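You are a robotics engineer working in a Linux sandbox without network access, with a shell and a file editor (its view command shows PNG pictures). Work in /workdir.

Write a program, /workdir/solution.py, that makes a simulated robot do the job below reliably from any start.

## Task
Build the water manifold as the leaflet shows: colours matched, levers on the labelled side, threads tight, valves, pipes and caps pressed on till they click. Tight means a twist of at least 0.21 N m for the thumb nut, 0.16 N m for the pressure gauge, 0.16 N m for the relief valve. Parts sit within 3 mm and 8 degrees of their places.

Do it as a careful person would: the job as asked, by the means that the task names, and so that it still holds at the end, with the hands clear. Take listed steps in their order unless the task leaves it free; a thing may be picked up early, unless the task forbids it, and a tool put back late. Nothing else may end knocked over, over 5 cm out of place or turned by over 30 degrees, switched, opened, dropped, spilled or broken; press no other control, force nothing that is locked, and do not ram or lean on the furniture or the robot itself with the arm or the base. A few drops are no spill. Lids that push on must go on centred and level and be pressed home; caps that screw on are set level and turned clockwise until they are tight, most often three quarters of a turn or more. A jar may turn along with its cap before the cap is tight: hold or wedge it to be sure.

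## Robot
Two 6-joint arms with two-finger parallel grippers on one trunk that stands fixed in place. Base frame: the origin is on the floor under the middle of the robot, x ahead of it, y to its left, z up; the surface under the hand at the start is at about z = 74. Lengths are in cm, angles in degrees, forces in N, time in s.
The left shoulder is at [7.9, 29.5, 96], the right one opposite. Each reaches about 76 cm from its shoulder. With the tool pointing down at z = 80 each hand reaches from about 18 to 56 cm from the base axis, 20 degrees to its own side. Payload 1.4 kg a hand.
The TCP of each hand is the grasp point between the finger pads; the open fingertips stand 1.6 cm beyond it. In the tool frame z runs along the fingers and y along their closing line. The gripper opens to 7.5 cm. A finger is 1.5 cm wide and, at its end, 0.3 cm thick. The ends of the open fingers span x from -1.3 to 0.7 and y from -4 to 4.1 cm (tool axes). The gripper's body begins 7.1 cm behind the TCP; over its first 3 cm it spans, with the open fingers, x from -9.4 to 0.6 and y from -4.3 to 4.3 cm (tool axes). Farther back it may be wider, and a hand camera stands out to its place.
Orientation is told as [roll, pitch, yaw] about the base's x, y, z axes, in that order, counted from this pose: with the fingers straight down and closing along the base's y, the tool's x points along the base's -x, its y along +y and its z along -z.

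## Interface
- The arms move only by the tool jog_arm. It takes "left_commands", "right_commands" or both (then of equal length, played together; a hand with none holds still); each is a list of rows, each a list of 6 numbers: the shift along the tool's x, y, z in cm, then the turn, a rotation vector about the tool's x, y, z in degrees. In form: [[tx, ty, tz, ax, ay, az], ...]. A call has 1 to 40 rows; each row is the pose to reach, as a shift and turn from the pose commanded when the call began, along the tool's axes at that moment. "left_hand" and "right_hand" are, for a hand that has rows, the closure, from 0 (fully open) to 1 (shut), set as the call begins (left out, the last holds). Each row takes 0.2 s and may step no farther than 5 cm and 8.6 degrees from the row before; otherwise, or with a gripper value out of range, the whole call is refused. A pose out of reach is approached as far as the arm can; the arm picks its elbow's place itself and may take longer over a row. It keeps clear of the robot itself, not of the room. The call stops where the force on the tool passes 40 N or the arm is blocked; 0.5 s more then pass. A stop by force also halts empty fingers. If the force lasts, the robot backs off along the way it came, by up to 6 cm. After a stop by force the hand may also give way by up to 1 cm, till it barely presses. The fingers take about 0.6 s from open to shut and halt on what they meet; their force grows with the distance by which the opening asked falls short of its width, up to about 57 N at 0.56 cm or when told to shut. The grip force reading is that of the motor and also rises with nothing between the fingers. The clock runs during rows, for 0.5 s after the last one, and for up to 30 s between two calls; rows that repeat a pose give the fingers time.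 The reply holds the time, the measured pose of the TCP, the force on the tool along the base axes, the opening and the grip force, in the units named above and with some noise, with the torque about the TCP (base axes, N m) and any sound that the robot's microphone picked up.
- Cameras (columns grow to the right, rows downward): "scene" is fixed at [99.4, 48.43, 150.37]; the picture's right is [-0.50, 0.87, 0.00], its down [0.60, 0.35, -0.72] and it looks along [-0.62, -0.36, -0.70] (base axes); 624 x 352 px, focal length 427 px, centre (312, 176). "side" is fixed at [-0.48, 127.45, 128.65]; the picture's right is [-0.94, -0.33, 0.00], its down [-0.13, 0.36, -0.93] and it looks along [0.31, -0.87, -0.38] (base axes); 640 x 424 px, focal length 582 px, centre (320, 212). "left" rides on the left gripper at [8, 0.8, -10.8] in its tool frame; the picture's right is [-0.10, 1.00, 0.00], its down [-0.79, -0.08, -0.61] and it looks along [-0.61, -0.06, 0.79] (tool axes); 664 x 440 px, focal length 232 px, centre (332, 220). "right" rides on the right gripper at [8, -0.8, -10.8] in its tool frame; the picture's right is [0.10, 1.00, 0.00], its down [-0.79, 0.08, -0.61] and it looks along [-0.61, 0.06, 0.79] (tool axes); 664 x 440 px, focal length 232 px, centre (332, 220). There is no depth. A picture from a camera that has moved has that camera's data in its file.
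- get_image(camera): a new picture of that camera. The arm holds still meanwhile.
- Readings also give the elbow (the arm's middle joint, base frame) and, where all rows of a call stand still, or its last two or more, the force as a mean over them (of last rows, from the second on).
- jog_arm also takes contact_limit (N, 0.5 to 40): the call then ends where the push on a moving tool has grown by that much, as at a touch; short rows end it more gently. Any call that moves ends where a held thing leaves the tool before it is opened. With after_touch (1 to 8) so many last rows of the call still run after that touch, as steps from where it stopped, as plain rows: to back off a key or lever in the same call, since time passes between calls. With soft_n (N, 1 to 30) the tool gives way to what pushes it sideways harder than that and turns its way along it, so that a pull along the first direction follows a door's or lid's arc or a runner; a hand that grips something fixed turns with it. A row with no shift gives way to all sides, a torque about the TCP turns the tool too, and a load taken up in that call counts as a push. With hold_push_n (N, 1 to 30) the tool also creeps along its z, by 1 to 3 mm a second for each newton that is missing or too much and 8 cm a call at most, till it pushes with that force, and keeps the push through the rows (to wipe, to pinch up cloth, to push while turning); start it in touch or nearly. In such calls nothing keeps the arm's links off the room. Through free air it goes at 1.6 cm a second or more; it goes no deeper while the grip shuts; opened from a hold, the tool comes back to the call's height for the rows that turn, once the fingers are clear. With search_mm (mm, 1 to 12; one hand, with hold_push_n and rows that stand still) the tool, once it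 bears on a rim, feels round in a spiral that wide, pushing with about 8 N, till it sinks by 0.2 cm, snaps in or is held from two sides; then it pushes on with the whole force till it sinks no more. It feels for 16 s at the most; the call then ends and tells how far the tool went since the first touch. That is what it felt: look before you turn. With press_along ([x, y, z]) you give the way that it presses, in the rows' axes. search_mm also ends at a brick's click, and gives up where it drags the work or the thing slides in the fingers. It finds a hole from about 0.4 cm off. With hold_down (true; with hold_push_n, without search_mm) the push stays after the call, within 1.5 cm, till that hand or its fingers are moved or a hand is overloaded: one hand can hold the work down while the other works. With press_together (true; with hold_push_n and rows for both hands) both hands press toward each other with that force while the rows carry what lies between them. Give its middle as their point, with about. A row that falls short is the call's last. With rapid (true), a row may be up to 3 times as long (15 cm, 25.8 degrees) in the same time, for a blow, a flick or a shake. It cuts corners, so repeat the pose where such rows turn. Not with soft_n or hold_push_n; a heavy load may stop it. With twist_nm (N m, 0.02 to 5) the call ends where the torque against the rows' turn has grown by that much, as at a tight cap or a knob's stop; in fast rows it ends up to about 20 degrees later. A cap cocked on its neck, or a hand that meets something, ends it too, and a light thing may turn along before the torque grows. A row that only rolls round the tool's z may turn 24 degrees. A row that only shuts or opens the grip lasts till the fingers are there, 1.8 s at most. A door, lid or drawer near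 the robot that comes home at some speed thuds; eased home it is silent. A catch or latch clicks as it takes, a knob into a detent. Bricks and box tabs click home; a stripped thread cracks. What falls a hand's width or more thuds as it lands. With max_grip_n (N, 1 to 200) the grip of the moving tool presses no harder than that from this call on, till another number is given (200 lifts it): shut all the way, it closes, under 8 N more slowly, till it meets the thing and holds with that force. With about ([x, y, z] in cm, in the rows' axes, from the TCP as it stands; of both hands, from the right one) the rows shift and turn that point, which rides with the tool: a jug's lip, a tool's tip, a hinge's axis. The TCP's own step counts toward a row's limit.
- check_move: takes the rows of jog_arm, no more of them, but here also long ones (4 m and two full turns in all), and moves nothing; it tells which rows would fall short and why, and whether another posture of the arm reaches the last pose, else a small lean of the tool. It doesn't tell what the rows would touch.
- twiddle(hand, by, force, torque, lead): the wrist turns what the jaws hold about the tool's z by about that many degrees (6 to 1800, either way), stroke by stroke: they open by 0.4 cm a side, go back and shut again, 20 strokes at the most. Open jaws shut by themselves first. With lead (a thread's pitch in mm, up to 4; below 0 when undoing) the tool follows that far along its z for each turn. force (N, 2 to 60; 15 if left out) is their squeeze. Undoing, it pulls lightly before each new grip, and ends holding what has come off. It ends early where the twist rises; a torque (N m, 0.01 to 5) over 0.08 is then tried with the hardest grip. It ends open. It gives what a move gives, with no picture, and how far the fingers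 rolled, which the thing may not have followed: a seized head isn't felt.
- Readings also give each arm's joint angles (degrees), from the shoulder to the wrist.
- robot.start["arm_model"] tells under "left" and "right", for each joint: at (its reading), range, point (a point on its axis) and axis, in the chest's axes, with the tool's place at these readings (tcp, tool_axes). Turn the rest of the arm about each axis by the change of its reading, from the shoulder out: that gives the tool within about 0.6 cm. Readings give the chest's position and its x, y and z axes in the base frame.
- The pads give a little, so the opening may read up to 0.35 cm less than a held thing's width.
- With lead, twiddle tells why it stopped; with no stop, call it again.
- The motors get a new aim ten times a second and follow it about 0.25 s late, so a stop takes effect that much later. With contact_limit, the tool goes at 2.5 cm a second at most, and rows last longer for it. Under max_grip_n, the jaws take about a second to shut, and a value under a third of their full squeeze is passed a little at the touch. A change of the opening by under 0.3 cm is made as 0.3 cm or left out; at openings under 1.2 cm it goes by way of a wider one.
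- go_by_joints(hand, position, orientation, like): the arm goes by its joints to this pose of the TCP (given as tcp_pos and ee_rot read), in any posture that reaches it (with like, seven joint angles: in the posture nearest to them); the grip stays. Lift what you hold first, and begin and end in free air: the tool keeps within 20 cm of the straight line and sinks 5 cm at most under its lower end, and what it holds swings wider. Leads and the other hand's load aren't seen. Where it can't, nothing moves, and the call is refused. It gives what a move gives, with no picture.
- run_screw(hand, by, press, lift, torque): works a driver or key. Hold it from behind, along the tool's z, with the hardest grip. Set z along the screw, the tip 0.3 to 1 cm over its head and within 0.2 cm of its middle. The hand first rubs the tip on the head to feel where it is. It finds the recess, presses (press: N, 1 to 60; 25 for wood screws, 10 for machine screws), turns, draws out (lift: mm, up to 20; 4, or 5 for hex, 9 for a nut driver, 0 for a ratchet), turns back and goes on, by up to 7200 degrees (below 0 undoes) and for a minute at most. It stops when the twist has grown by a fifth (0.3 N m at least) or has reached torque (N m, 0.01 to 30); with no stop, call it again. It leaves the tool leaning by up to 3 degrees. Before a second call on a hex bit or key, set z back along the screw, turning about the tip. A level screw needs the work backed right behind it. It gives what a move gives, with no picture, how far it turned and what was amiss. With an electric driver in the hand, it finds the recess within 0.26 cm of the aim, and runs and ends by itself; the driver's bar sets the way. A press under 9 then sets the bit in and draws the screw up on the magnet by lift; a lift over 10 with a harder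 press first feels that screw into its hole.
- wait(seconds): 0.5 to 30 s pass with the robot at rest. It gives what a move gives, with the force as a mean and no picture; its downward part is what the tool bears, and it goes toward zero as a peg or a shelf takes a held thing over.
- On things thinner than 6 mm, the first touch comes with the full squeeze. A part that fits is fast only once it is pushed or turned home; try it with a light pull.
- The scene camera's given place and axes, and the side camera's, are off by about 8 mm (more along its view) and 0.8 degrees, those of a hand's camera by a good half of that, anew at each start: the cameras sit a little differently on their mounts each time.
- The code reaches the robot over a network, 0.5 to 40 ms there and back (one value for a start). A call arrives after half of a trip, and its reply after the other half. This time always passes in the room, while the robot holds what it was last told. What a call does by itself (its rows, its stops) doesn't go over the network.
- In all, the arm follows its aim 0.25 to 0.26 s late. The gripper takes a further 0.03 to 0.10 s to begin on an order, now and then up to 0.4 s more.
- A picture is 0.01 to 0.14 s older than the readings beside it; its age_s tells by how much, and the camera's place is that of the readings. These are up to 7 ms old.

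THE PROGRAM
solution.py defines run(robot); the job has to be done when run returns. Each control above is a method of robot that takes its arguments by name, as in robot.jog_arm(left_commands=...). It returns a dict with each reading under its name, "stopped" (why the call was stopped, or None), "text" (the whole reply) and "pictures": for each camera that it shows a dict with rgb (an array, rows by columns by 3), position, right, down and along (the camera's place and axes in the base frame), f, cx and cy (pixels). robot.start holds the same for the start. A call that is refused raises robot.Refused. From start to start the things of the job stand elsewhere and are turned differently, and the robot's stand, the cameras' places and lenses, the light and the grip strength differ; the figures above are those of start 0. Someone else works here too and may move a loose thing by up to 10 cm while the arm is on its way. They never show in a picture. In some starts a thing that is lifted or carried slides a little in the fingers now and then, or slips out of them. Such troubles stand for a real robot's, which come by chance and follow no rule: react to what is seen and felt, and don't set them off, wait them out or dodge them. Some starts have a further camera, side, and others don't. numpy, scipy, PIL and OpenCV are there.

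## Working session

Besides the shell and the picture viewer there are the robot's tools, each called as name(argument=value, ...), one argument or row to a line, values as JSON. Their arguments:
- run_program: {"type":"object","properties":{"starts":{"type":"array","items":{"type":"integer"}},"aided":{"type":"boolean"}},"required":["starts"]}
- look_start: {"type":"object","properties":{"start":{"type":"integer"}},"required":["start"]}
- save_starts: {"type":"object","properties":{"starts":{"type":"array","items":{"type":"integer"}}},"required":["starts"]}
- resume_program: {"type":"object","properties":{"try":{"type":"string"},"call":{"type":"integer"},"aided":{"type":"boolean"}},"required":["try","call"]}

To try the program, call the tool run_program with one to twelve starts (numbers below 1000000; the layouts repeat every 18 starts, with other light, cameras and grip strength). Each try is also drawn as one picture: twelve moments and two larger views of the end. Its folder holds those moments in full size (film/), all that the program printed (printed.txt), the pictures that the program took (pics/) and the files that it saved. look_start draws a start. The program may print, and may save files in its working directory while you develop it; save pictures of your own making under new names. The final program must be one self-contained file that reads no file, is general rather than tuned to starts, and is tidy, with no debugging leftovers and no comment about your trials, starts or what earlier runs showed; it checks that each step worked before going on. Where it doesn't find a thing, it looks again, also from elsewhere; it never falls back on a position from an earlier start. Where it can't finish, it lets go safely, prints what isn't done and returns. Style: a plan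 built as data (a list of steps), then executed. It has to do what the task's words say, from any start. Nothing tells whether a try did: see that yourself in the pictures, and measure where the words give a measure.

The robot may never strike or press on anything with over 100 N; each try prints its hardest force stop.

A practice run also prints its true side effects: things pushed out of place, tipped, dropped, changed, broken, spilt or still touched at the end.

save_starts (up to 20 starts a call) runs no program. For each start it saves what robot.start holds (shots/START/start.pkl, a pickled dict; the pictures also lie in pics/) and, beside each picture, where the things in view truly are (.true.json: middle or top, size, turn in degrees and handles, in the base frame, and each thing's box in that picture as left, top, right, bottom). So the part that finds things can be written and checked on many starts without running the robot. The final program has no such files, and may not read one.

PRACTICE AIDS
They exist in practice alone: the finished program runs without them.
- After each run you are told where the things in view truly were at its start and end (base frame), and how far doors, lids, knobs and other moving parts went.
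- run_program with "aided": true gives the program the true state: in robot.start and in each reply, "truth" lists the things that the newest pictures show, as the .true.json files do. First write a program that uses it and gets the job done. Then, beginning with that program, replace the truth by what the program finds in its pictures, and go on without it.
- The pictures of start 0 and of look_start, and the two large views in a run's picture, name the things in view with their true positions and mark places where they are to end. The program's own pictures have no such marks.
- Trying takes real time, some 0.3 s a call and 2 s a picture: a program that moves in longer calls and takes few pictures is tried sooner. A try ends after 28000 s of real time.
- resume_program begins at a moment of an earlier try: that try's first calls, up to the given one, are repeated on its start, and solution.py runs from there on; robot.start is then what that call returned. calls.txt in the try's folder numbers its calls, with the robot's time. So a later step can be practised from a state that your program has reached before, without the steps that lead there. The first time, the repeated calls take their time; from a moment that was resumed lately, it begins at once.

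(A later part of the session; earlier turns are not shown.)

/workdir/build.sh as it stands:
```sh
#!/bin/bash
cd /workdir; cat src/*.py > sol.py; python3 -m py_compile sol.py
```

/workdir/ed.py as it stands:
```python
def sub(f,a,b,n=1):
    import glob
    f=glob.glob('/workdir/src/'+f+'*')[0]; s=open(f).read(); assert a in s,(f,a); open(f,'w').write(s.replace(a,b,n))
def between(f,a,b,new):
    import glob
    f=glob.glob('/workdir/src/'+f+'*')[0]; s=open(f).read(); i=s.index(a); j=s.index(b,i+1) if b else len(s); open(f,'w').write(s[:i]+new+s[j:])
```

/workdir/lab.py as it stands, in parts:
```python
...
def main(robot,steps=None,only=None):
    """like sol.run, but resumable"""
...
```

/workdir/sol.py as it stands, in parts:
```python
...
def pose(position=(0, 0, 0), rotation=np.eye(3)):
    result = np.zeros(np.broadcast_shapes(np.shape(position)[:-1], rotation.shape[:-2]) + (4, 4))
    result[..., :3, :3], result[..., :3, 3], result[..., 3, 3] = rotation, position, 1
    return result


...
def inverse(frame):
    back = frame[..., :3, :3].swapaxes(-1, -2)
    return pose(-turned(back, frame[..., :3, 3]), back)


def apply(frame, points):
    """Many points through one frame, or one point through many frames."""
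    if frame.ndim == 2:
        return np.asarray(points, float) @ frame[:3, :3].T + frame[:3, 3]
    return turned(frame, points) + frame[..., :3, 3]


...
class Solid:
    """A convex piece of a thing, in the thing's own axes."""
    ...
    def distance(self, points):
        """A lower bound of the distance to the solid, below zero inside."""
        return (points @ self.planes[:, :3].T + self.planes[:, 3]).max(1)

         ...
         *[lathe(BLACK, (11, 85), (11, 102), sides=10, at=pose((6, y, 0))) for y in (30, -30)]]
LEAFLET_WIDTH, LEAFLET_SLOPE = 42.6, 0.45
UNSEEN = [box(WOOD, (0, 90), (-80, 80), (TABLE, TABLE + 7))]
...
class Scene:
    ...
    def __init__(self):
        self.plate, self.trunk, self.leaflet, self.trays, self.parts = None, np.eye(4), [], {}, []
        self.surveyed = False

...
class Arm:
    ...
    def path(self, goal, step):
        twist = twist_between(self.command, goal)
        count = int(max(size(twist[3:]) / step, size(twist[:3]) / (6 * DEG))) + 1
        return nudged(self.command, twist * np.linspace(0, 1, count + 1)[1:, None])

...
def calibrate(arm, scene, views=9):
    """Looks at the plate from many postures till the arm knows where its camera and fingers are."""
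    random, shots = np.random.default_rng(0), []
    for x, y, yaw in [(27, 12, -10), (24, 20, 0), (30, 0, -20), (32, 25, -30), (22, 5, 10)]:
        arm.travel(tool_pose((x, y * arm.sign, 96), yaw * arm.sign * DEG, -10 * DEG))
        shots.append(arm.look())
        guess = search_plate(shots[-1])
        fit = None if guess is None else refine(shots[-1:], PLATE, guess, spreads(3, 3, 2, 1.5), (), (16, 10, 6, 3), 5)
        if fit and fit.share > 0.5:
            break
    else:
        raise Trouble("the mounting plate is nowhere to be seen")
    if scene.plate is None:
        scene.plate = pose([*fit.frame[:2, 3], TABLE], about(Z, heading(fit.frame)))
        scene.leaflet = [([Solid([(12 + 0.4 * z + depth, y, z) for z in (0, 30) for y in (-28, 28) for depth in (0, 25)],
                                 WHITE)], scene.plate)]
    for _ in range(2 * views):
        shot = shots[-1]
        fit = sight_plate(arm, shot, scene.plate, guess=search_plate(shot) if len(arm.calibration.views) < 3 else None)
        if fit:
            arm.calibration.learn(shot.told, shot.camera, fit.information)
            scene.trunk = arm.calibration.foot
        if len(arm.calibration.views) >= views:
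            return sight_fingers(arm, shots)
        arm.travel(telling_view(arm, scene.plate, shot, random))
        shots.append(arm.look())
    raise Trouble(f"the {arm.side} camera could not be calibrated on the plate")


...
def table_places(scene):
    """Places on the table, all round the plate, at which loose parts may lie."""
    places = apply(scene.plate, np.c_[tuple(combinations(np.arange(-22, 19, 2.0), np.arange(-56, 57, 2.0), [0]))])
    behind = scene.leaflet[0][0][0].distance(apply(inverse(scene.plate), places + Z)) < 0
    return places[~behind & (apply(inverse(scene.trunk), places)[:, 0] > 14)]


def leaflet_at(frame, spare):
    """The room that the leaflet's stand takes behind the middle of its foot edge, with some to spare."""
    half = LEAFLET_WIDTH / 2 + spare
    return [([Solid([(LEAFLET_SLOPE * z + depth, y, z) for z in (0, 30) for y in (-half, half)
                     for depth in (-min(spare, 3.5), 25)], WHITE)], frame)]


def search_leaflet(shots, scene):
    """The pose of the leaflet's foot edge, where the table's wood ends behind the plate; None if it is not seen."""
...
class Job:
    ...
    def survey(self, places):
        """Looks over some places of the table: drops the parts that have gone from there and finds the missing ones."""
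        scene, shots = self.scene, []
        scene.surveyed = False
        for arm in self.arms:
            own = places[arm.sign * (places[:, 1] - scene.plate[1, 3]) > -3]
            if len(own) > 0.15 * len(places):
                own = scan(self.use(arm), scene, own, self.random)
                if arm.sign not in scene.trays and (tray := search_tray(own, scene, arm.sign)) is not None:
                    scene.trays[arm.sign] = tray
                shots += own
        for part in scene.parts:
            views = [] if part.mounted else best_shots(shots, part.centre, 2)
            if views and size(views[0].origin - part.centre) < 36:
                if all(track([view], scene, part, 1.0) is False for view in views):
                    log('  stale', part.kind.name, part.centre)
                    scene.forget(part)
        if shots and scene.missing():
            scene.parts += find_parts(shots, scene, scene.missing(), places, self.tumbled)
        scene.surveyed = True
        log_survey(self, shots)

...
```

```bash
cd /workdir && ./py - <<'E'
from ed import *
sub('25','LEAFLET_WIDTH, LEAFLET_SLOPE = 42.6, 0.45','LEAFLET_WIDTH, LEAFLET_HEIGHT, LEAFLET_SLOPE = 42.6, 27.0, 0.5')
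between('60','        scene.leaflet = [([Solid([(12 +','    for _ in range(2 * views)','        scene.leaflet = leaflet_at(scene.plate @ pose(15.5 * X), 10)\n')
sub('60','''    behind = scene.leaflet[0][0][0].distance(apply(inverse(scene.plate), places + Z)) < 0
''','''    (stand,), foot = scene.leaflet[0]
    behind = stand.distance(apply(inverse(foot), places + Z)) < 0
''')
sub('60','for z in (0, 30) for y in (-half, half)','for z in (0, LEAFLET_HEIGHT + spare) for y in (-half, half)')
sub('90','''        for part in scene.parts:
            views = [] if''','''        if not self.parts and (foot := search_leaflet(shots, scene)) is not None:
            scene.leaflet = leaflet_at(foot, 1.2)
        for part in scene.parts:
            views = [] if''')
E
./build.sh; cat > solution.py <<'E'
import sys; sys.path.insert(0,'/workdir')
import lab
def run(robot): lab.main(robot)
E
```

```text
(no output)
```

```bash
cd /workdir && ./py - <<'E'
from ed import *
sub('45','        self.surveyed = False','        self.surveyed, self.leaflet_seen = False, False')
sub('90','''        if not self.parts and (foot := search_leaflet(shots, scene)) is not None:
            scene.leaflet = leaflet_at(foot, 1.2)''','''        if shots and not scene.leaflet_seen and (foot := search_leaflet(shots, scene)) is not None:
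            scene.leaflet, scene.leaflet_seen = leaflet_at(foot, 1.2), True''')
E
./build.sh
```

```text
(no output)
```

run_program(
  starts=[36,37,39],
  aided=true,
)

```text
start 36: the program ran to its end; ended at 2477 s after 1882 calls; force stops 0; side effects: none; picture: runs/026_start36/film.png
truly, at the start (base frame, cm): mounting plate middle [45.5, 4.0, 76.7], turned -90.0 degrees; manifold bar middle [28.7, 3.0, 76.1], turned -82.0 degrees; spacer sleeve middle [34.3, 53.0, 75.1], turned -124.0 degrees; spacer sleeve middle [39.8, 52.7, 75.1], turned 149.0 degrees; thumb nut middle [31.5, 46.4, 75.2], turned -84.0 degrees; thumb nut middle [29.4, 37.6, 75.2], turned 178.0 degrees; blue lever valve middle [56.5, 39.4, 75.0], turned -8.0 degrees; blue pipe middle [48.5, -25.7, 77.8], turned -90.0 degrees; test cap middle [41.0, -20.1, 75.5], turned -90.0 degrees; red lever valve middle [42.7, 43.4, 75.4], turned 85.0 degrees; red pipe middle [45.1, -47.8, 74.9], turned -139.0 degrees; test cap middle [41.0, -25.7, 75.5], turned -90.0 degrees; white lever valve middle [47.5, 28.1, 76.9], turned -90.0 degrees; white pipe middle [48.5, -20.1, 77.8], turned -90.0 degrees; test cap middle [41.0, -31.3, 75.5], turned -90.0 degrees; green lever valve middle [44.7, 38.4, 75.4], turned -9.0 degrees
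truly, at the end (base frame, cm): mounting plate middle [45.7, 3.9, 76.7], turned -89.0 degrees; manifold bar middle [44.6, 3.8, 79.2], turned -89.0 degrees; spacer sleeve middle [46.1, -11.3, 76.0], turned 165.0 degrees; spacer sleeve middle [45.5, 19.1, 76.0], turned 93.0 degrees; thumb nut middle [46.0, -11.3, 78.5], turned -16.0 degrees; thumb nut middle [45.5, 19.1, 78.3], turned 71.0 degrees; blue lever valve middle [45.2, 10.8, 82.4], turned -110.0 degrees; blue pipe middle [45.7, 10.6, 86.9], turned -29.0 degrees; test cap middle [45.7, 10.6, 90.1], turned -54.0 degrees; red lever valve middle [45.2, 6.1, 82.4], turned -88.0 degrees; red pipe middle [45.8, 6.1, 86.9], turned -150.0 degrees; test cap middle [45.8, 6.1, 90.1], turned -55.0 degrees; white lever valve middle [45.3, 1.6, 82.4], turned -88.0 degrees; white pipe middle [45.9, 1.6, 86.9], turned -69.0 degrees; test cap middle [45.9, 1.6, 90.1], turned -55.0 degrees; green lever valve middle [45.4, -2.9, 82.4], turned -89.0 degrees
thumb nut at the far end: the thumb nut is not home yet
thumb nut at the far end: the fingers did not shut on the thumb nut as they should
valve 1: the blue lever valve is not home yet
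valve 2: the right arm was stopped: stopped in row 1 (right hand): the arm was blocked (hand on something outside); the commanded pose is now the measured one
pipe 1: the fingers did not shut on the blue pipe as they should
pipe 2: the red pipe is not home yet
pipe 1: the blue pipe is not home yet

start 37: the program ran to its end; ended at 594 s after 407 calls; force stops 0; side effects: none; picture: runs/026_start37/film.png
truly, at the start (base frame, cm): mounting plate middle [35.5, -1.0, 76.7], turned -90.0 degrees; manifold bar middle [19.0, -1.6, 76.1], turned -90.0 degrees; spacer sleeve middle [18.2, 46.2, 75.1], turned 6.0 degrees; spacer sleeve middle [19.4, 41.5, 75.5], turned 74.0 degrees; thumb nut middle [31.3, 40.3, 75.2], turned 115.0 degrees; thumb nut middle [27.3, 32.7, 75.2], turned -155.0 degrees; blue lever valve middle [37.5, 28.7, 76.9], turned -90.0 degrees; blue pipe middle [38.5, -30.7, 77.8], turned -90.0 degrees; test cap middle [31.0, -25.1, 75.5], turned -90.0 degrees; red lever valve middle [36.1, 35.5, 75.4], turned -89.0 degrees; red pipe middle [35.5, -49.4, 74.9], turned -87.0 degrees; test cap middle [26.4, -40.9, 75.5], turned 89.0 degrees; white lever valve middle [37.5, 23.1, 76.9], turned -90.0 degrees; white pipe middle [38.5, -25.1, 77.8], turned -90.0 degrees; test cap middle [31.0, -36.3, 75.5], turned -90.0 degrees; green lever valve middle [49.3, 37.7, 75.0], turned 16.0 degrees
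truly, at the end (base frame, cm): mounting plate middle [35.5, -1.0, 76.7], turned -90.0 degrees; manifold bar middle [19.0, -1.6, 76.1], turned -90.0 degrees; spacer sleeve middle [35.6, -16.2, 76.0], turned 161.0 degrees; spacer sleeve middle [35.6, 14.2, 76.0], turned 33.0 degrees; thumb nut middle [31.3, 40.3, 75.2], turned 115.0 degrees; thumb nut middle [27.3, 32.7, 75.2], turned -155.0 degrees; blue lever valve middle [37.5, 28.7, 76.9], turned -90.0 degrees; blue pipe middle [38.5, -30.7, 77.8], turned -90.0 degrees; test cap middle [31.0, -25.1, 75.5], turned -90.0 degrees; red lever valve middle [36.1, 35.5, 75.4], turned -89.0 degrees; red pipe middle [35.5, -49.4, 74.9], turned -87.0 degrees; test cap middle [26.4, -40.9, 75.5], turned 89.0 degrees; white lever valve middle [37.5, 23.1, 76.9], turned -90.0 degrees; white pipe middle [38.5, -25.1, 77.8], turned -90.0 degrees; test cap middle [31.0, -36.3, 75.5], turned -90.0 degrees; green lever valve middle [49.3, 37.7, 75.0], turned 16.0 degrees
spacer at the inlet end: the spacer sleeve is not where it was
spacer at the far end: the spacer sleeve is not where it was
spacer at the far end: the spacer sleeve does not sit in the fingers as it should
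bar: the manifold bar is not where it was
bar: the manifold bar is not where it was
bar: the manifold bar is not where it was
bar: the manifold bar is not where it was
bar: the manifold bar is not where it was
bar: the manifold bar is not where it was

start 39: the program ran to its end; ended at 489 s after 344 calls; force stops 0; side effects: none; picture: runs/026_start39/film.png
truly, at the start (base frame, cm): mounting plate middle [35.5, -6.0, 76.7], turned -90.0 degrees; manifold bar middle [19.6, -5.0, 76.1], turned -90.0 degrees; spacer sleeve middle [24.5, 43.0, 75.1], turned -113.0 degrees; spacer sleeve middle [26.1, 25.8, 75.5], turned 10.0 degrees; thumb nut middle [28.0, 34.1, 75.2], turned -22.0 degrees; thumb nut middle [29.0, 20.5, 75.2], turned -90.0 degrees; blue lever valve middle [46.8, 27.7, 75.0], turned 95.0 degrees; blue pipe middle [38.5, -35.7, 77.8], turned -90.0 degrees; test cap middle [26.7, -44.8, 75.5], turned -115.0 degrees; red lever valve middle [37.5, 34.9, 76.9], turned -90.0 degrees; red pipe middle [22.8, -54.2, 74.9], turned -87.0 degrees; test cap middle [31.0, -35.7, 75.5], turned -90.0 degrees; white lever valve middle [37.5, 18.1, 76.9], turned -90.0 degrees; white pipe middle [38.5, -30.1, 77.8], turned -90.0 degrees; test cap middle [31.6, -45.1, 75.5], turned 19.0 degrees; green lever valve middle [39.0, 30.3, 76.9], turned -71.0 degrees
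truly, at the end (base frame, cm): mounting plate middle [35.5, -6.0, 76.7], turned -90.0 degrees; manifold bar middle [19.6, -5.0, 76.1], turned -90.0 degrees; spacer sleeve middle [35.5, -21.3, 76.0], turned 97.0 degrees; spacer sleeve middle [35.5, 9.1, 76.0], turned 10.0 degrees; thumb nut middle [28.0, 34.1, 75.2], turned -22.0 degrees; thumb nut middle [29.0, 20.5, 75.2], turned -90.0 degrees; blue lever valve middle [46.8, 27.7, 75.0], turned 95.0 degrees; blue pipe middle [38.5, -35.7, 77.8], turned -90.0 degrees; test cap middle [26.7, -44.8, 75.5], turned -115.0 degrees; red lever valve middle [37.5, 34.9, 76.9], turned -90.0 degrees; red pipe middle [22.8, -54.2, 74.9], turned -87.0 degrees; test cap middle [31.0, -35.7, 75.5], turned -90.0 degrees; white lever valve middle [37.5, 18.1, 76.9], turned -90.0 degrees; white pipe middle [38.5, -30.1, 77.8], turned -90.0 degrees; test cap middle [31.6, -45.1, 75.5], turned 19.0 degrees; green lever valve middle [39.0, 30.3, 76.9], turned -71.0 degrees
bar: the manifold bar is not where it was
bar: the manifold bar is not where it was
bar: the manifold bar is not where it was
bar: the manifold bar is not where it was
bar: the manifold bar is not where it was
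bar: the manifold bar is not where it was
```

```bash
cd /workdir; ls runs | tail -4; grep -v "step \|sink \|stroke \|press \|found " runs/026_start36/dbg.txt | cut -c1-210 | head -150
```

```text
025_start41
026_start36
026_start37
026_start39
[32] fingers 0.74 [-0.13 -0.52  0.13  0.88  0.32 -1.01]
[60] fingers 0.71 [-0.15 -0.12  0.13  0.31 -0.27 -0.25]
[120] leaflet 0.8 [ 0.    0.    1.   13.23  3.78  0.  ]
[120] survey 18 missing [] trays {1: array([-0.  , -7.25, 32.25]), -1: array([ -0.  ,  -4.  , -32.75])}
[120] checkpoint prepared real 199 cpu 19
[120] checkpoint == spacer at the inlet end real 199 cpu 19 sim 175.5
[120]  carry spacer sleeve [37.07 54.05 75.1 ] 1.0 l w2.17 -5>-5
[124]   track spacer sleeve 0.91 1.0 [-0.02 -0.   -0.    0.09 -0.16 -0.03]
[128]   track spacer sleeve 0.93 0.98 [ 0.02  0.01 -0.    0.01 -0.01  0.03]
[133]   down [ 0.02  0.01  0.06 -0.02  0.06  0.04] open 3.97 F[-1. -2.  0.]
[134]   shut 2.03 2.17 [ 0.03  0.01  0.06  0.   -0.05 -0.01]
[138]   held 40 1.0 [ 0.   -0.06 -0.07 -0.07  0.   -0.05] | other 16 [  0.01 -24.93  -0.    -1.04  -0.     0.23] 2.03
[141]   held 40 1.0 [-0.06 -0.05 -0.04 -0.   -0.    0.01] | other 18 [ -0.01 -24.81  -0.02  -0.57  -0.    -0.17] 2.03
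[141]   mount 147 160 [-0.06 -0.13  0.08  0.01  0.02  0.03]
[145]   held 38 0.95 [-0.03 -0.02 -0.02  0.   -0.    0.  ] | other 18 [ -0.   -24.81  -0.02  -0.58  -0.    -0.18] 2.03
[145]   mount 150 161 [ 0.05 -0.19  0.08  0.    0.05  0.11]
[160]   inspect [55, 55, 25] 67 [0.12 0.16 0.   0.05 0.02 0.16] mount 134 149 T(0.1 15.2 0.9 t0 y92)
[160] checkpoint == spacer at the far end real 275 cpu 20 sim 228.2
[160]  carry spacer sleeve [31.66 53.88 75.13] 1.0 l w2.17 -30>-30
[163]   track spacer sleeve 0.85 1.0 [ 0.01 -0.01 -0.    0.03 -0.08 -0.03]
[167]   track spacer sleeve 0.81 0.99 [-0.   -0.02 -0.   -0.01 -0.01  0.02]
[169]   down [-0.07  0.1   0.11 -0.03 -0.04  0.  ] open 3.97 F[1. 0. 0.]
[170]   shut 2.02 2.17 [-0.09 -0.02  0.12  0.   -0.05  0.  ]
[174]   held 43 1.0 [-0.07  0.03  0.15 -0.07  0.01 -0.  ] | other 11 [ 0.06 30.31 -0.04  0.47 -0.01 -0.38] 2.02
[177]   held 43 1.0 [ 0.    0.04  0.03 -0.01 -0.    0.03] | other 42 [ 0.02 -0.38 -0.   -0.04 -0.    0.07] 2.02
[177]   mount 0 0 [0. 0. 0. 0. 0. 0.]
[181]   held 43 1.0 [ 0.01 -0.1   0.04 -0.01 -0.    0.01] | other 42 [ 0.02 -0.66  0.01 -0.04 -0.01  0.05] 2.02
[181]   mount 0 0 [0. 0. 0. 0. 0. 0.]
[205]   inspect [65, 38, 26] 75 [-0.28 -0.22 -0.   -0.    0.04  0.16] mount 0 0 T(0.1 -15.3 0.9 t0 y163)
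[205] checkpoint == bar real 361 cpu 21 sim 276.4
[205]  carry manifold bar [30.07  3.88 76.16] 1.0 l w5.97 -5>-5
[208]   track manifold bar 0.47 0.8 [ 0.07 -0.29 -0.03 -0.07  0.   -0.06]
[212]   track manifold bar 0.45 0.8 [ 0.04 -0.3  -0.    0.02  0.    0.02]
[213]   down [ 0.23 -0.29  0.06 -0.07  0.02 -0.05] open 7.5 F[-1.  2.  2.]
[214]   shut 5.92 5.97 [ 0.04 -0.34 -0.05 -0.04 -0.04  0.07]
[218]   held 827 0.81 [ 0.06 -0.09 -0.03 -0.05 -0.01  0.01] | other 828 [ 0.06 -0.1  -0.03 -0.05 -0.01  0.01] 5.92
[221]   held 792 0.77 [ 0.02 -0.42 -0.04 -0.01  0.   -0.  ] | other 795 [ 0.02 -0.47 -0.04 -0.01  0.   -0.  ] 5.92
[221]   mount 154 165 [ 0.02  0.11 -0.04 -0.08 -0.07  0.09]
[227]   held 793 0.77 [-0.01  0.02  0.01  0.   -0.   -0.  ] | other 793 [-0.01 -0.08  0.01 -0.   -0.   -0.  ] 5.92
[227]   mount 155 163 [ 0.02 -0.01 -0.03 -0.02 -0.12  0.13]
[247]   inspect [695, 707, 96] 966 [-0.04 -0.4  -0.07 -0.12  0.09  0.12] mount 143 154 T(-1.3 0.1 3.1 t0 y-90)
[247] checkpoint == thumb nut at the inlet end real 424 cpu 23 sim 315.0
[247]  carry thumb nut [27.64 38.17 75.16] 1.0 l w2.72 -15>-15
[250]   track thumb nut 0.97 0.88 [ 0.    0.   -0.    0.03  0.13 -0.07]
[253]   track thumb nut 0.95 0.84 [-0.01  0.01  0.   -0.01 -0.02  0.09]
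[258]   down [ 0.08 -0.16  0.02 -0.05 -0.04 -0.03] open 4.61 F[ 0. -1. -0.]
[259]   shut 2.68 2.72 [ 0.06  0.11  0.1  -0.09 -0.04 -0.04]
[263]   held 47 0.85 [ 0.02  0.09  0.03 -0.05  0.   -0.04] | other 51 [-0.01  1.01  0.07 -0.    0.   -0.11] 2.68
[266]   held 52 0.93 [ 0.02  0.2   0.08  0.   -0.    0.  ] | other 53 [ 0.03  0.7   0.12  0.02 -0.   -0.03] 2.68
[266]   mount 136 185 [ 0.15 -0.47  0.05 -0.05 -0.03  0.08]
[270]   held 50 0.89 [-0.    0.06  0.09  0.    0.   -0.01] | other 50 [-0.    0.33  0.1   0.02  0.   -0.02] 2.68
[270]   mount 130 177 [ 0.25 -0.33  0.01 -0.04 -0.04  0.09]
[279]   screw span 60 opening 4.28 height 0.78
[355]    !! left stopped in row 10 (left hand): the torque grew by the amount asked; the commanded pose is now the measured one  [ 2.4 -0.7  0.2]
[356]     tighten 31.7 [ 0.27 -0.    1.4  -0.03  0.22  0.03] [-0.16 -0.36  0.01] 0.4
[357]     tighten 33.2 [ 0.26  0.08  2.58 -0.04  0.21  0.03] [-0.06 -0.19  0.28] 0.4
[358]     tighten 34.7 [ 0.35  0.16  3.46 -0.04  0.21  0.04] [-0.01 -0.02  0.37] 0.4
[359]     tighten 36.2 [ 0.24  0.1   3.42 -0.06  0.19  0.04] [0.12 0.2  0.44] 0.4
[364]   inspect [49, 18, 3] 72 [-0.75 -1.46  0.   -0.09  0.    0.13] mount 201 328 T(0.0 15.2 3.5 t0 y65)
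[364] checkpoint == thumb nut at the far end real 1132 cpu 26 sim 607.9
[364]  carry thumb nut [29.34 47.32 75.07] 1.0 l w2.72 0>0 stop[30.  5.]u
[367]   track thumb nut 0.96 0.85 [-0.   -0.    0.    0.03 -0.07  0.04]
[376]   track thumb nut 0.87 0.87 [ 0.   -0.01  0.   -0.01  0.01  0.02]
[382]   down [ 0.1   0.19  0.17 -0.03  0.07  0.04] open 5.41 F[-2. -0.  1.]
[383]   shut 2.65 2.72 [ 0.12 -0.11  0.21 -0.02 -0.    0.05]
[387]   held 48 0.96 [ 0.06  0.   -0.3  -0.06 -0.   -0.03] | other 46 [ 0.04 -9.8  -0.13 -0.31 -0.    0.09] 2.65
[390]   held 48 0.98 [ 0.01  0.07 -0.2  -0.01  0.01  0.  ] | other 45 [ 0.05 -9.44 -0.13 -0.29 -0.    0.18] 2.65
[401]  carry thumb nut [30.18  4.51 74.8 ] 1.0 r w2.72 -15>-15
[405]   track thumb nut 0.99 0.94 [ 0.01  0.01 -0.    0.09 -0.   -0.05]
[409]   track thumb nut 0.98 0.9 [ 0.01 -0.   -0.   -0.   -0.01  0.05]
[411]   down [ 0.06  0.21 -0.01  0.01  0.07  0.08] open 5.41 F[-4. -5.  1.]
[412]   shut 2.66 2.72 [ 0.04 -0.   -0.04  0.07  0.06  0.07]
[416]   held 51 1.0 [-0.09 -0.13  0.23  0.02  0.01 -0.03] | other 51 [-0.1  -0.36  0.27  0.01  0.01 -0.02] 2.66
[419]   held 51 1.0 [-0.    0.08  0.18  0.01 -0.   -0.01] | other 52 [-0.    0.42  0.19  0.04 -0.   -0.05] 2.66
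[419]   mount 114 172 [ 0.16  0.27  0.26 -0.04  0.03 -0.04]
[423]   held 48 0.94 [-0.06  0.06  0.19  0.01 -0.   -0.01] | other 49 [-0.06  0.55  0.24  0.05 -0.   -0.06] 2.66
[423]   mount 101 153 [ 0.31  0.48  0.21 -0.05  0.03 -0.05]
[445]   screw span 60 opening 4.28 height 0.77
[496]    !! right stopped in row 15 (right hand): the torque grew by the amount asked; the commanded pose is now the measured one  [-0.6 -1.   0.9]
[497]     tighten 59.0 [ 0.76 -1.37  0.88  0.36  0.19  0.08] [0.52 0.23 0.27] 0.41
[498]     tighten 60.5 [ 0.88 -1.28  1.47  0.36  0.22  0.08] [0.48 0.28 0.31] 0.41
[499]     tighten 62.0 [ 0.86 -1.23  1.71  0.36  0.21  0.08] [0.59 0.32 0.47] 0.41
[504]   inspect [52, 60, 55] 68 [ 0.27 -0.15  0.    0.01  0.01  0.5 ] mount 95 173 T(0.1 -15.2 3.9 t0 y-77)
[504] TROUBLE thumb nut at the far end the thumb nut is not home yet
[504] checkpoint == thumb nut at the far end real 1697 cpu 31 sim 849.5
[504]  carry thumb nut [46.34 -9.58 78.72] 1.0 r w2.72 -15>-15
[507]   track thumb nut 0.82 0.95 [ 0.01  0.01  0.    0.18  0.08 -0.07]
[512]   track thumb nut 0.82 0.85 [ 0.01 -0.    0.    0.01  0.02 -0.02]
[521]   down [ 0.05 -0.27  0.11  0.1   0.    0.03] open 5.41 F[-0. -0. -1.]
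[522]   shut 3.38 2.72 [ 0.35 -0.48 -2.39  0.28  0.07  0.06]
[522] TROUBLE thumb nut at the far end the fingers did not shut on the thumb nut as they should
[522] checkpoint == thumb nut at the far end real 1729 cpu 32 sim 869.2
[522]  carry thumb nut [46.54 -9.48 78.62] 1.0 r w2.72 5>5
[525]   track thumb nut 0.68 0.87 [-0.   -0.   -0.    0.03 -0.2   0.01]
[529]   track thumb nut 0.67 0.78 [ 0.02 -0.01 -0.    0.01  0.03 -0.01]
[538]   down [ 0.24 -0.37 -0.03  0.06  0.09  0.21] open 3.31 F[-0. -1. -1.]
[539]   shut 2.54 2.72 [-0.31 -0.14  0.12 -0.08 -0.12  0.22]
[541]   screw span 75 opening 3.04 height 0.33
[576]    !! right stopped in row 18 (right hand): the torque grew by the amount asked; the commanded pose is now the measured one  [-1.3 -0.6 -2. ]
[577]     tighten 73.6 [-2.   -1.13 -0.46 -0.02 -0.33  0.05] [-0.18  0.37  0.09] 0.39
[578]     tighten 75.1 [-1.96 -1.09 -0.32 -0.01 -0.37  0.07] [-0.09  0.37  0.02] 0.39
[579]     tighten 76.6 [-1.82 -1.05 -0.14 -0.   -0.39  0.08] [-0.05  0.17  0.  ] 0.39
[584]    !! right stopped in row 14 (right hand): the torque grew by the amount asked; the commanded pose is now the measured one  [ 0.2  0.4 -0.9]
[585]     tighten 54.0 [-2.52 -2.04 -0.09 -0.01 -0.16  0.07] [-0.34  0.7   0.09] 0.39
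[586]     tighten 55.5 [-2.5  -2.05 -0.51 -0.03 -0.18  0.05] [-0.14  0.61  0.06] 0.39
[587]     tighten 57.0 [-2.46 -2.06 -0.4  -0.01 -0.18  0.09] [-0.34  0.75  0.  ] 0.39
[588]     tighten 58.5 [-2.45 -1.98 -0.31 -0.02 -0.18  0.08] [-0.34  0.67  0.03] 0.39
[589]     tighten 60.0 [-2.35 -1.87 -0.28 -0.03 -0.17  0.08] [-0.37  0.66  0.07] 0.39
[590]     tighten 61.5 [-2.46 -1.73 -0.22 -0.02 -0.21  0.07] [-0.27  0.24  0.05] 0.39
[591]     tighten 63.0 [-2.44 -1.66 -0.04 -0.01 -0.22  0.06] [-0.18  0.04  0.03] 0.39
[592]     tighten 64.5 [-2.34 -1.48 -0.02 -0.03 -0.21  0.09] [-0.28  0.18  0.03] 0.39
[593]     tighten 66.0 [-2.25 -1.39 -0.85 -0.04 -0.24  0.06] [-0.22  0.4   0.07] 0.39
[594]     tighten 67.5 [-2.22 -1.43 -0.93 -0.04 -0.28  0.04] [-0.05  0.61  0.07] 0.39
[595]     tighten 69.0 [-2.19 -1.28 -0.42 -0.02 -0.28  0.05] [-0.07  0.14  0.02] 0.39
[596]     tighten 70.5 [-1.97 -1.3  -0.94 -0.05 -0.3   0.04] [-0.17  0.61 -0.01] 0.39
[597]     tighten 72.0 [-1.82 -1.45 -0.99 -0.03 -0.33  0.08] [-0.17  0.79  0.06] 0.39
[598]     tighten 73.5 [-1.79 -1.22 -0.38 -0.03 -0.33  0.07] [-0.12  0.21  0.04] 0.39
[599]     tighten 75.0 [-1.76 -1.18 -0.43 -0.02 -0.35  0.07] [-0.02  0.13  0.05] 0.39
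[600]     tighten 76.5 [-1.74 -1.15 -0.63 -0.03 -0.36  0.07] [-0.13  0.28  0.06] 0.39
[605]    !! right stopped in row 14 (right hand): the torque grew by the amount asked; the commanded pose is now the measured one  [-1.3  0.1 -0.1]
[606]     tighten 49.8 [-2.32 -1.99  0.31  0.05 -0.2   0.08] [-0.34  0.63  0.04] 0.39
[607]     tighten 51.3 [-2.33 -1.91  0.21  0.04 -0.19  0.06] [-0.03  0.2   0.12] 0.39
[608]     tighten 52.8 [-2.32 -1.82  0.23  0.02 -0.19  0.06] [-0.06  0.21  0.04] 0.39
[609]     tighten 54.3 [-2.42 -1.77 -0.2   0.02 -0.22  0.07] [-0.16  0.54  0.1 ] 0.39
[610]     tighten 55.8 [-2.4  -1.69  0.11  0.02 -0.22  0.05] [-0.05  0.19  0.02] 0.39
[611]     tighten 57.3 [-2.43 -1.52  0.01  0.01 -0.22  0.06] [-0.12  0.06  0.08] 0.39
[612]     tighten 58.8 [-2.41 -1.44  0.1   0.01 -0.22  0.07] [-0.17  0.13  0.06] 0.39
[613]     tighten 60.3 [-2.34 -1.55 -0.16  0.01 -0.25  0.06] [-0.06  0.14  0.08] 0.39
[614]     tighten 61.8 [-2.31 -1.49  0.24  0.01 -0.24  0.07] [-0.1   0.06  0.05] 0.39
[615]     tighten 63.3 [-2.19 -1.49 -0.39  0.01 -0.26  0.08] [-0.15  0.36  0.09] 0.39
[616]     tighten 64.8 [-2.15 -1.43 -0.   -0.   -0.27  0.07] [-0.11  0.07  0.06] 0.39
[617]     tighten 66.3 [-2.02 -1.45 -0.31 -0.02 -0.29  0.06] [-0.11  0.15  0.06] 0.39
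[618]     tighten 67.8 [-2.11 -1.31 -0.06  0.01 -0.32  0.08] [-0.01  0.06  0.08] 0.39
[619]     tighten 69.3 [-1.98 -1.34 -0.41  0.01 -0.35  0.08] [-0.12  0.21  0.04] 0.39
[620]     tighten 70.8 [-1.95 -1.3  -0.31 -0.   -0.35  0.07] [-0.08  0.16  0.07] 0.39
[621]     tighten 72.3 [-1.72 -1.34 -0.61 -0.01 -0.36  0.08] [-0.09  0.51  0.06] 0.39
[622]     tighten 73.8 [-1.71 -1.11 -0.72 -0.01 -0.39  0.06] [-0.05 -0.02  0.09] 0.39
[623]     tighten 75.3 [-1.78 -1.18 -0.82 -0.01 -0.38  0.07] [0.03 0.25 0.03] 0.39
[624]     tighten 76.8 [-1.56 -1.25 -1.14 -0.03 -0.38  0.11] [0.07 0.63 0.06] 0.39
[629]   inspect [40, 35, 34] 68 [-0.35  0.07 -0.    0.01  0.02  0.04] mount 35 53 T(0.0 -15.2 3.7 t0 y-17)
[629] checkpoint == pressure gauge real 2236 cpu 34 sim 1029.2
[629]  carry pressure gauge [ 31.15 -21.96  77.07] 1.0 l w4.55 -30>-30
[633]   track pressure gauge 0.7 0.71 [ 0.01 -0.05 -0.    0.1   0.29 -0.4 ]
[639]   track pressure gauge 0.67 0.5 [-0.03  0.04  0.   -0.01  0.    0.01]
[642]   down [-0.05  0.27  0.02  0.05 -0.05  0.02] open 7.16 F[ 0.  1. -1.]
[643]   shut 4.46 4.55 [ 0.25  0.17  0.07  0.08  0.04 -0.03]
[647]   held 106 0.62 [-0.21  0.36  0.18  0.02  0.03  0.02] | other 89 [-0.19 -0.37 -0.03 -0.07  0.01  0.13] 4.46
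[650]   held 94 0.55 [-0.03  0.14  0.1   0.01  0.   -0.01] | other 94 [-0.03  0.17  0.1   0.01  0.   -0.  ] 4.46
[650]   mount 382 556 [ 0.33  0.36  0.55 -0.1  -0.02  0.16]
[654]   held 95 0.56 [-0.13 -0.04  0.18 -0.01  0.01  0.01] | other 70 [ 0.12  4.88 -0.31  0.33 -0.03 -0.15] 4.46
```

View /workdir/runs/026_start36/film.png

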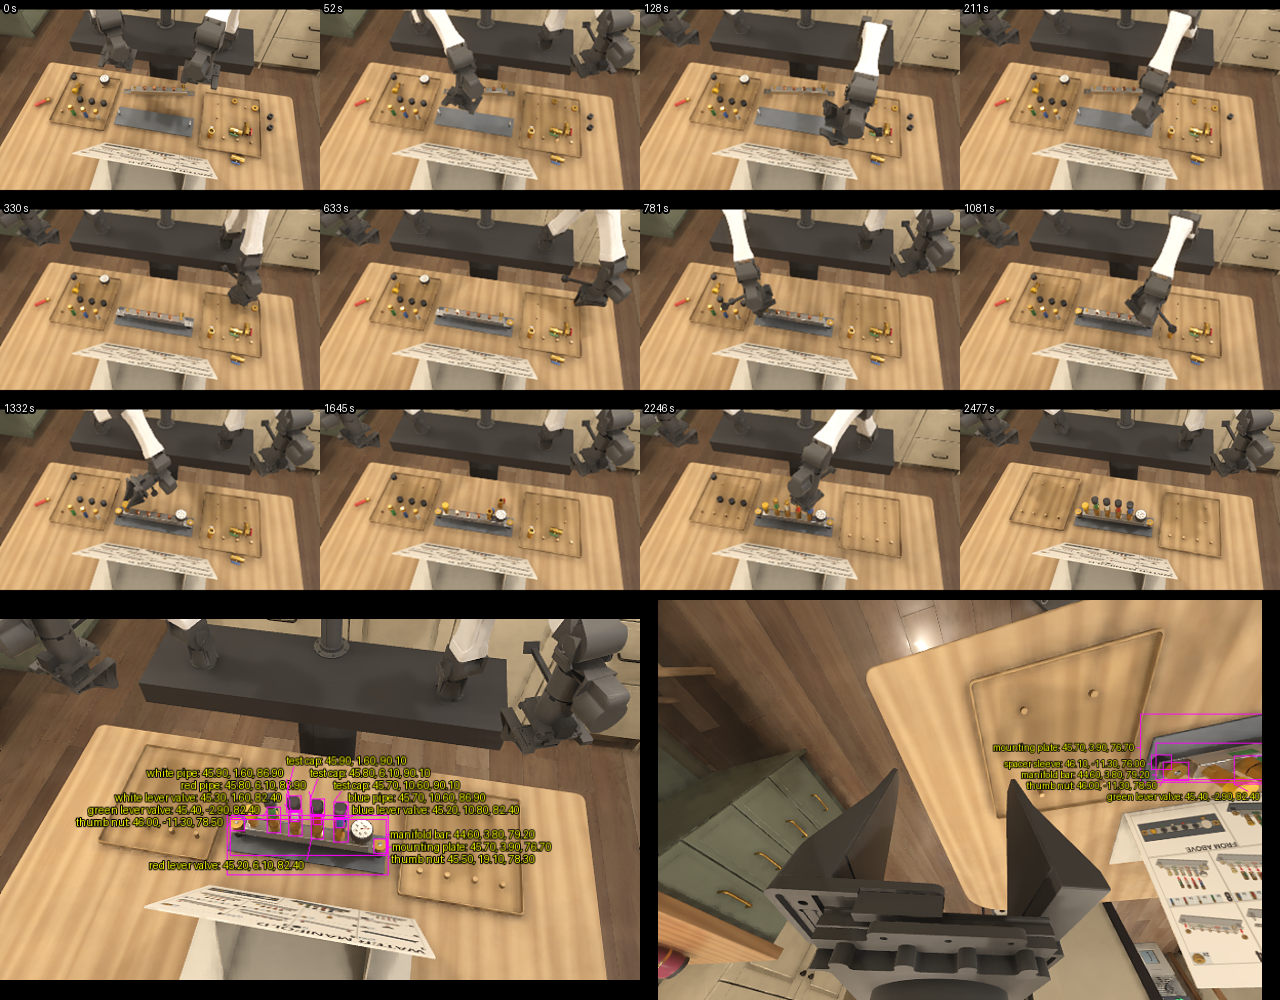

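```bash
cd /workdir && grep "checkpoint\|TROUBLE\| carry\|inspect" runs/026_start36/dbg.txt | cut -c1-170 | tail -n +24; ls -la --time-style=full-iso runs/026_start36/{film.png,dbg.txt} runs/026_start37/film.png
```

```text
[629]   inspect [40, 35, 34] 68 [-0.35  0.07 -0.    0.01  0.02  0.04] mount 35 53 T(0.0 -15.2 3.7 t0 y-17)
[629] checkpoint == pressure gauge real 2236 cpu 34 sim 1029.2
[629]  carry pressure gauge [ 31.15 -21.96  77.07] 1.0 l w4.55 -30>-30
[708]   inspect [119, 44, 38] 181 [ 0.59  0.05  0.    0.04 -0.03  0.02] mount 365 536 
[708] checkpoint == relief valve real 2563 cpu 36 sim 1199.2
[708]  carry relief valve [ 37.36 -33.87  75.87] 0.11 r w2.75 9>-75
[846]   inspect [55, 40, 35] 163 [0.02 1.39 0.   0.05 0.03 0.05] mount 72 147 
[849]   inspect [98, 96, 34] 139 [-0.21  2.01  0.    0.01  0.01  0.08] mount 278 440 
[849] checkpoint == valve 1 real 2974 cpu 39 sim 1424.6
[853]  carry blue lever valve [53.84 41.61 75.26] 0.0 l w5.0 -20>-20 stop[37. -6.]
[889]  carry blue lever valve [35.32 -4.09 75.17] 0.0 r w3.49 35>-55
[932]   inspect [105, 121, 88] 185 [-0.27 -0.15 -0.66  0.02 -0.01  0.51] mount 149 406 T(-0.4 6.9 6.4 t0 y-126)
[932] TROUBLE valve 1 the blue lever valve is not home yet
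[932] checkpoint == valve 2 real 3147 cpu 42 sim 1526.9
[932]  carry red lever valve [40.59 44.27 75.71] -0.0 l w5.0 0>0 stop[33. -9.]
[963]  carry red lever valve [32.23 -7.44 75.17] 0.0 r w3.49 35>-55
[1009] TROUBLE valve 2 the right arm was stopped: stopped in row 1 (right hand): the arm was blocked (hand on something outside); the commanded pose is now the measured o
[1026] checkpoint == valve 3 real 3358 cpu 45 sim 1637.8
[1026]  carry white lever valve [46.64 29.7  77.05] 1.0 l w2.34 -20>-20
[1082]   inspect [103, 61, 64] 146 [ 0.42 -0.43  1.36 -0.01  0.01  0.05] mount 414 780 T(-0.4 -2.3 5.9 t0 y-88)
[1082] checkpoint == valve 4 real 3489 cpu 47 sim 1695.4
[1082]  carry green lever valve [42.18 39.87 75.73] -0.0 l w3.49 -5>-5 stop[33. -9.]
[1115]  carry green lever valve [32.32 -7.19 75.17] 0.0 r w3.49 35>-55 stop[35.  5.]u
[1149]  carry green lever valve [35.89  5.91 76.5 ] 1.0 r w2.34 -15>-15
[1228]   inspect [92, 75, 61] 144 [ 0.16 -0.14  0.11  0.01  0.    0.08] mount 392 717 T(-0.3 -6.8 5.9 t0 y-89)
[1228] checkpoint == valve 1 real 3747 cpu 53 sim 1850.7
[1228]  carry blue lever valve [45.43 12.18 82.92] 1.0 l w3.42 -10>-10
[1267]   inspect [58, 39, 33] 120 [-0.17  0.08  2.41  0.03  0.    0.04] mount 302 498 T(-0.5 6.9 5.9 t0 y-110)
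[1267] checkpoint == valve 2 real 3823 cpu 53 sim 1890.5
[1267]  carry red lever valve [35.08 14.71 76.68] 1.0 l w2.34 -15>-15
[1332]   inspect [105, 103, 69] 141 [ 0.01 -0.18  0.86  0.02 -0.05  0.07] mount 399 753 T(-0.5 2.2 5.9 t0 y-88)
[1332] checkpoint == pipe 1 real 3946 cpu 55 sim 1948.0
[1332]  carry blue pipe [ 50.1  -23.92  77.82] 1.0 r w1.55 -45>-45
[1346] TROUBLE pipe 1 the fingers did not shut on the blue pipe as they should
[1348] checkpoint == pipe 2 real 3969 cpu 55 sim 1968.2
[1348]  carry red pipe [ 47.96 -45.99  74.88] 0.03 r w1.8 -33>55
[1405]   inspect [16, 18, 15] 41 [-0.41  0.22  0.   -0.01  0.01 -0.04] mount 132 302 T(0.1 2.2 9.5 t0 y-158)
[1408]   inspect [89, 42, 41] 108 [-0.15 -0.37  0.   -0.01 -0.    0.06] mount 271 590 T(0.1 2.2 9.5 t0 y-158)
[1408] TROUBLE pipe 2 the red pipe is not home yet
[1408] checkpoint == pipe 3 real 4069 cpu 57 sim 2026.2
[1408]  carry white pipe [ 49.74 -18.24  77.95] 1.0 r w1.8 -20>-20
[1467]   inspect [65, 64, 39] 87 [-0.35 -0.15 -0.    0.   -0.01  0.07] mount 349 584 T(0.2 -2.3 9.4 t0 y-69)
[1467] checkpoint == pipe 4 real 4167 cpu 59 sim 2078.2
[1467]  carry green pipe [ 50.35 -29.42  77.81] 1.0 r w1.8 -20>-20
[1522]   inspect [85, 74, 40] 89 [-0.48 -0.73 -0.    0.    0.    0.05] mount 345 589 
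[1522] checkpoint == pipe 1 real 4275 cpu 60 sim 2128.7
[1522]  carry blue pipe [ 50.1  -23.84  77.84] 1.0 r w1.55 -45>-45
[1580]   inspect [78, 75, 42] 109 [-0.33  0.02  0.    0.01 -0.03  0.13] mount 416 751 T(0.0 6.7 9.5 t0 y-42)
[1580] TROUBLE pipe 1 the blue pipe is not home yet
[1582] checkpoint == pipe 2 real 4384 cpu 61 sim 2186.8
[1582]  carry red pipe [45.68  7.64 86.95] 1.0 l w1.8 -20>-20
[1619]   inspect [54, 35, 25] 92 [ 0.45 -1.4  -0.   -0.01  0.01 -0.04] mount 355 633 T(0.0 2.2 9.4 t1 y-150)
[1619] checkpoint == pipe 1 real 4476 cpu 62 sim 2225.5
[1619]  carry blue pipe [45.46 12.18 86.98] 1.0 l w1.8 -15>-15
[1650]   inspect [54, 35, 28] 88 [ 0.2  -0.34 -0.   -0.02 -0.02 -0.12] mount 395 649 T(0.0 6.7 9.4 t0 y-29)
[1650] checkpoint == cap 1 real 4541 cpu 63 sim 2250.9
[1650]  carry test cap [ 42.26 -18.69  75.56] 1.0 r w2.66 -35>-35
[1706]   inspect [74, 73, 20] 76 [-0.38  0.43 -0.    0.03  0.02  0.16] mount 273 528 T(0.0 6.7 15.0 t0 y-54)
[1706] checkpoint == cap 2 real 4635 cpu 64 sim 2305.5
[1706]  carry test cap [ 42.66 -24.32  75.52] 1.0 r w2.66 -30>-30
[1769]   inspect [72, 69, 13] 75 [-1.19  1.51 -0.    0.09 -0.    0.15] mount 383 634 T(0.1 2.2 15.0 t0 y-55)
[1769] checkpoint == cap 3 real 4773 cpu 66 sim 2363.5
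[1769]  carry test cap [ 42.98 -29.82  75.46] 1.0 r w2.66 -25>-25
[1826]   inspect [57, 26, 19] 74 [-0.12  0.57 -0.    0.06 -0.01  0.01] mount 409 666 T(0.2 -2.3 15.0 t0 y-55)
[1826] checkpoint == cap 4 real 4898 cpu 67 sim 2418.2
[1826]  carry test cap [ 31.23 -38.37  75.34] 1.0 r w2.66 -15>-15
[1881]   inspect [68, 68, 16] 72 [ 0.13  0.82 -0.    0.1  -0.06  0.04] mount 370 607 T(0.2 -2.3 15.0 t0 y-55)
[1882] checkpoint end real 5018 cpu 69 done 19
-rw-r--r-- 1 agent agent  105226 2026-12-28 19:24:04.475542047 +0000 runs/026_start36/dbg.txt
-rw-r--r-- 1 agent agent 1601246 1970-01-01 00:00:00.000000000 +0000 runs/026_start36/film.png
-rw-r--r-- 1 agent agent 1601560 1970-01-01 00:00:00.000000000 +0000 runs/026_start37/film.png
```

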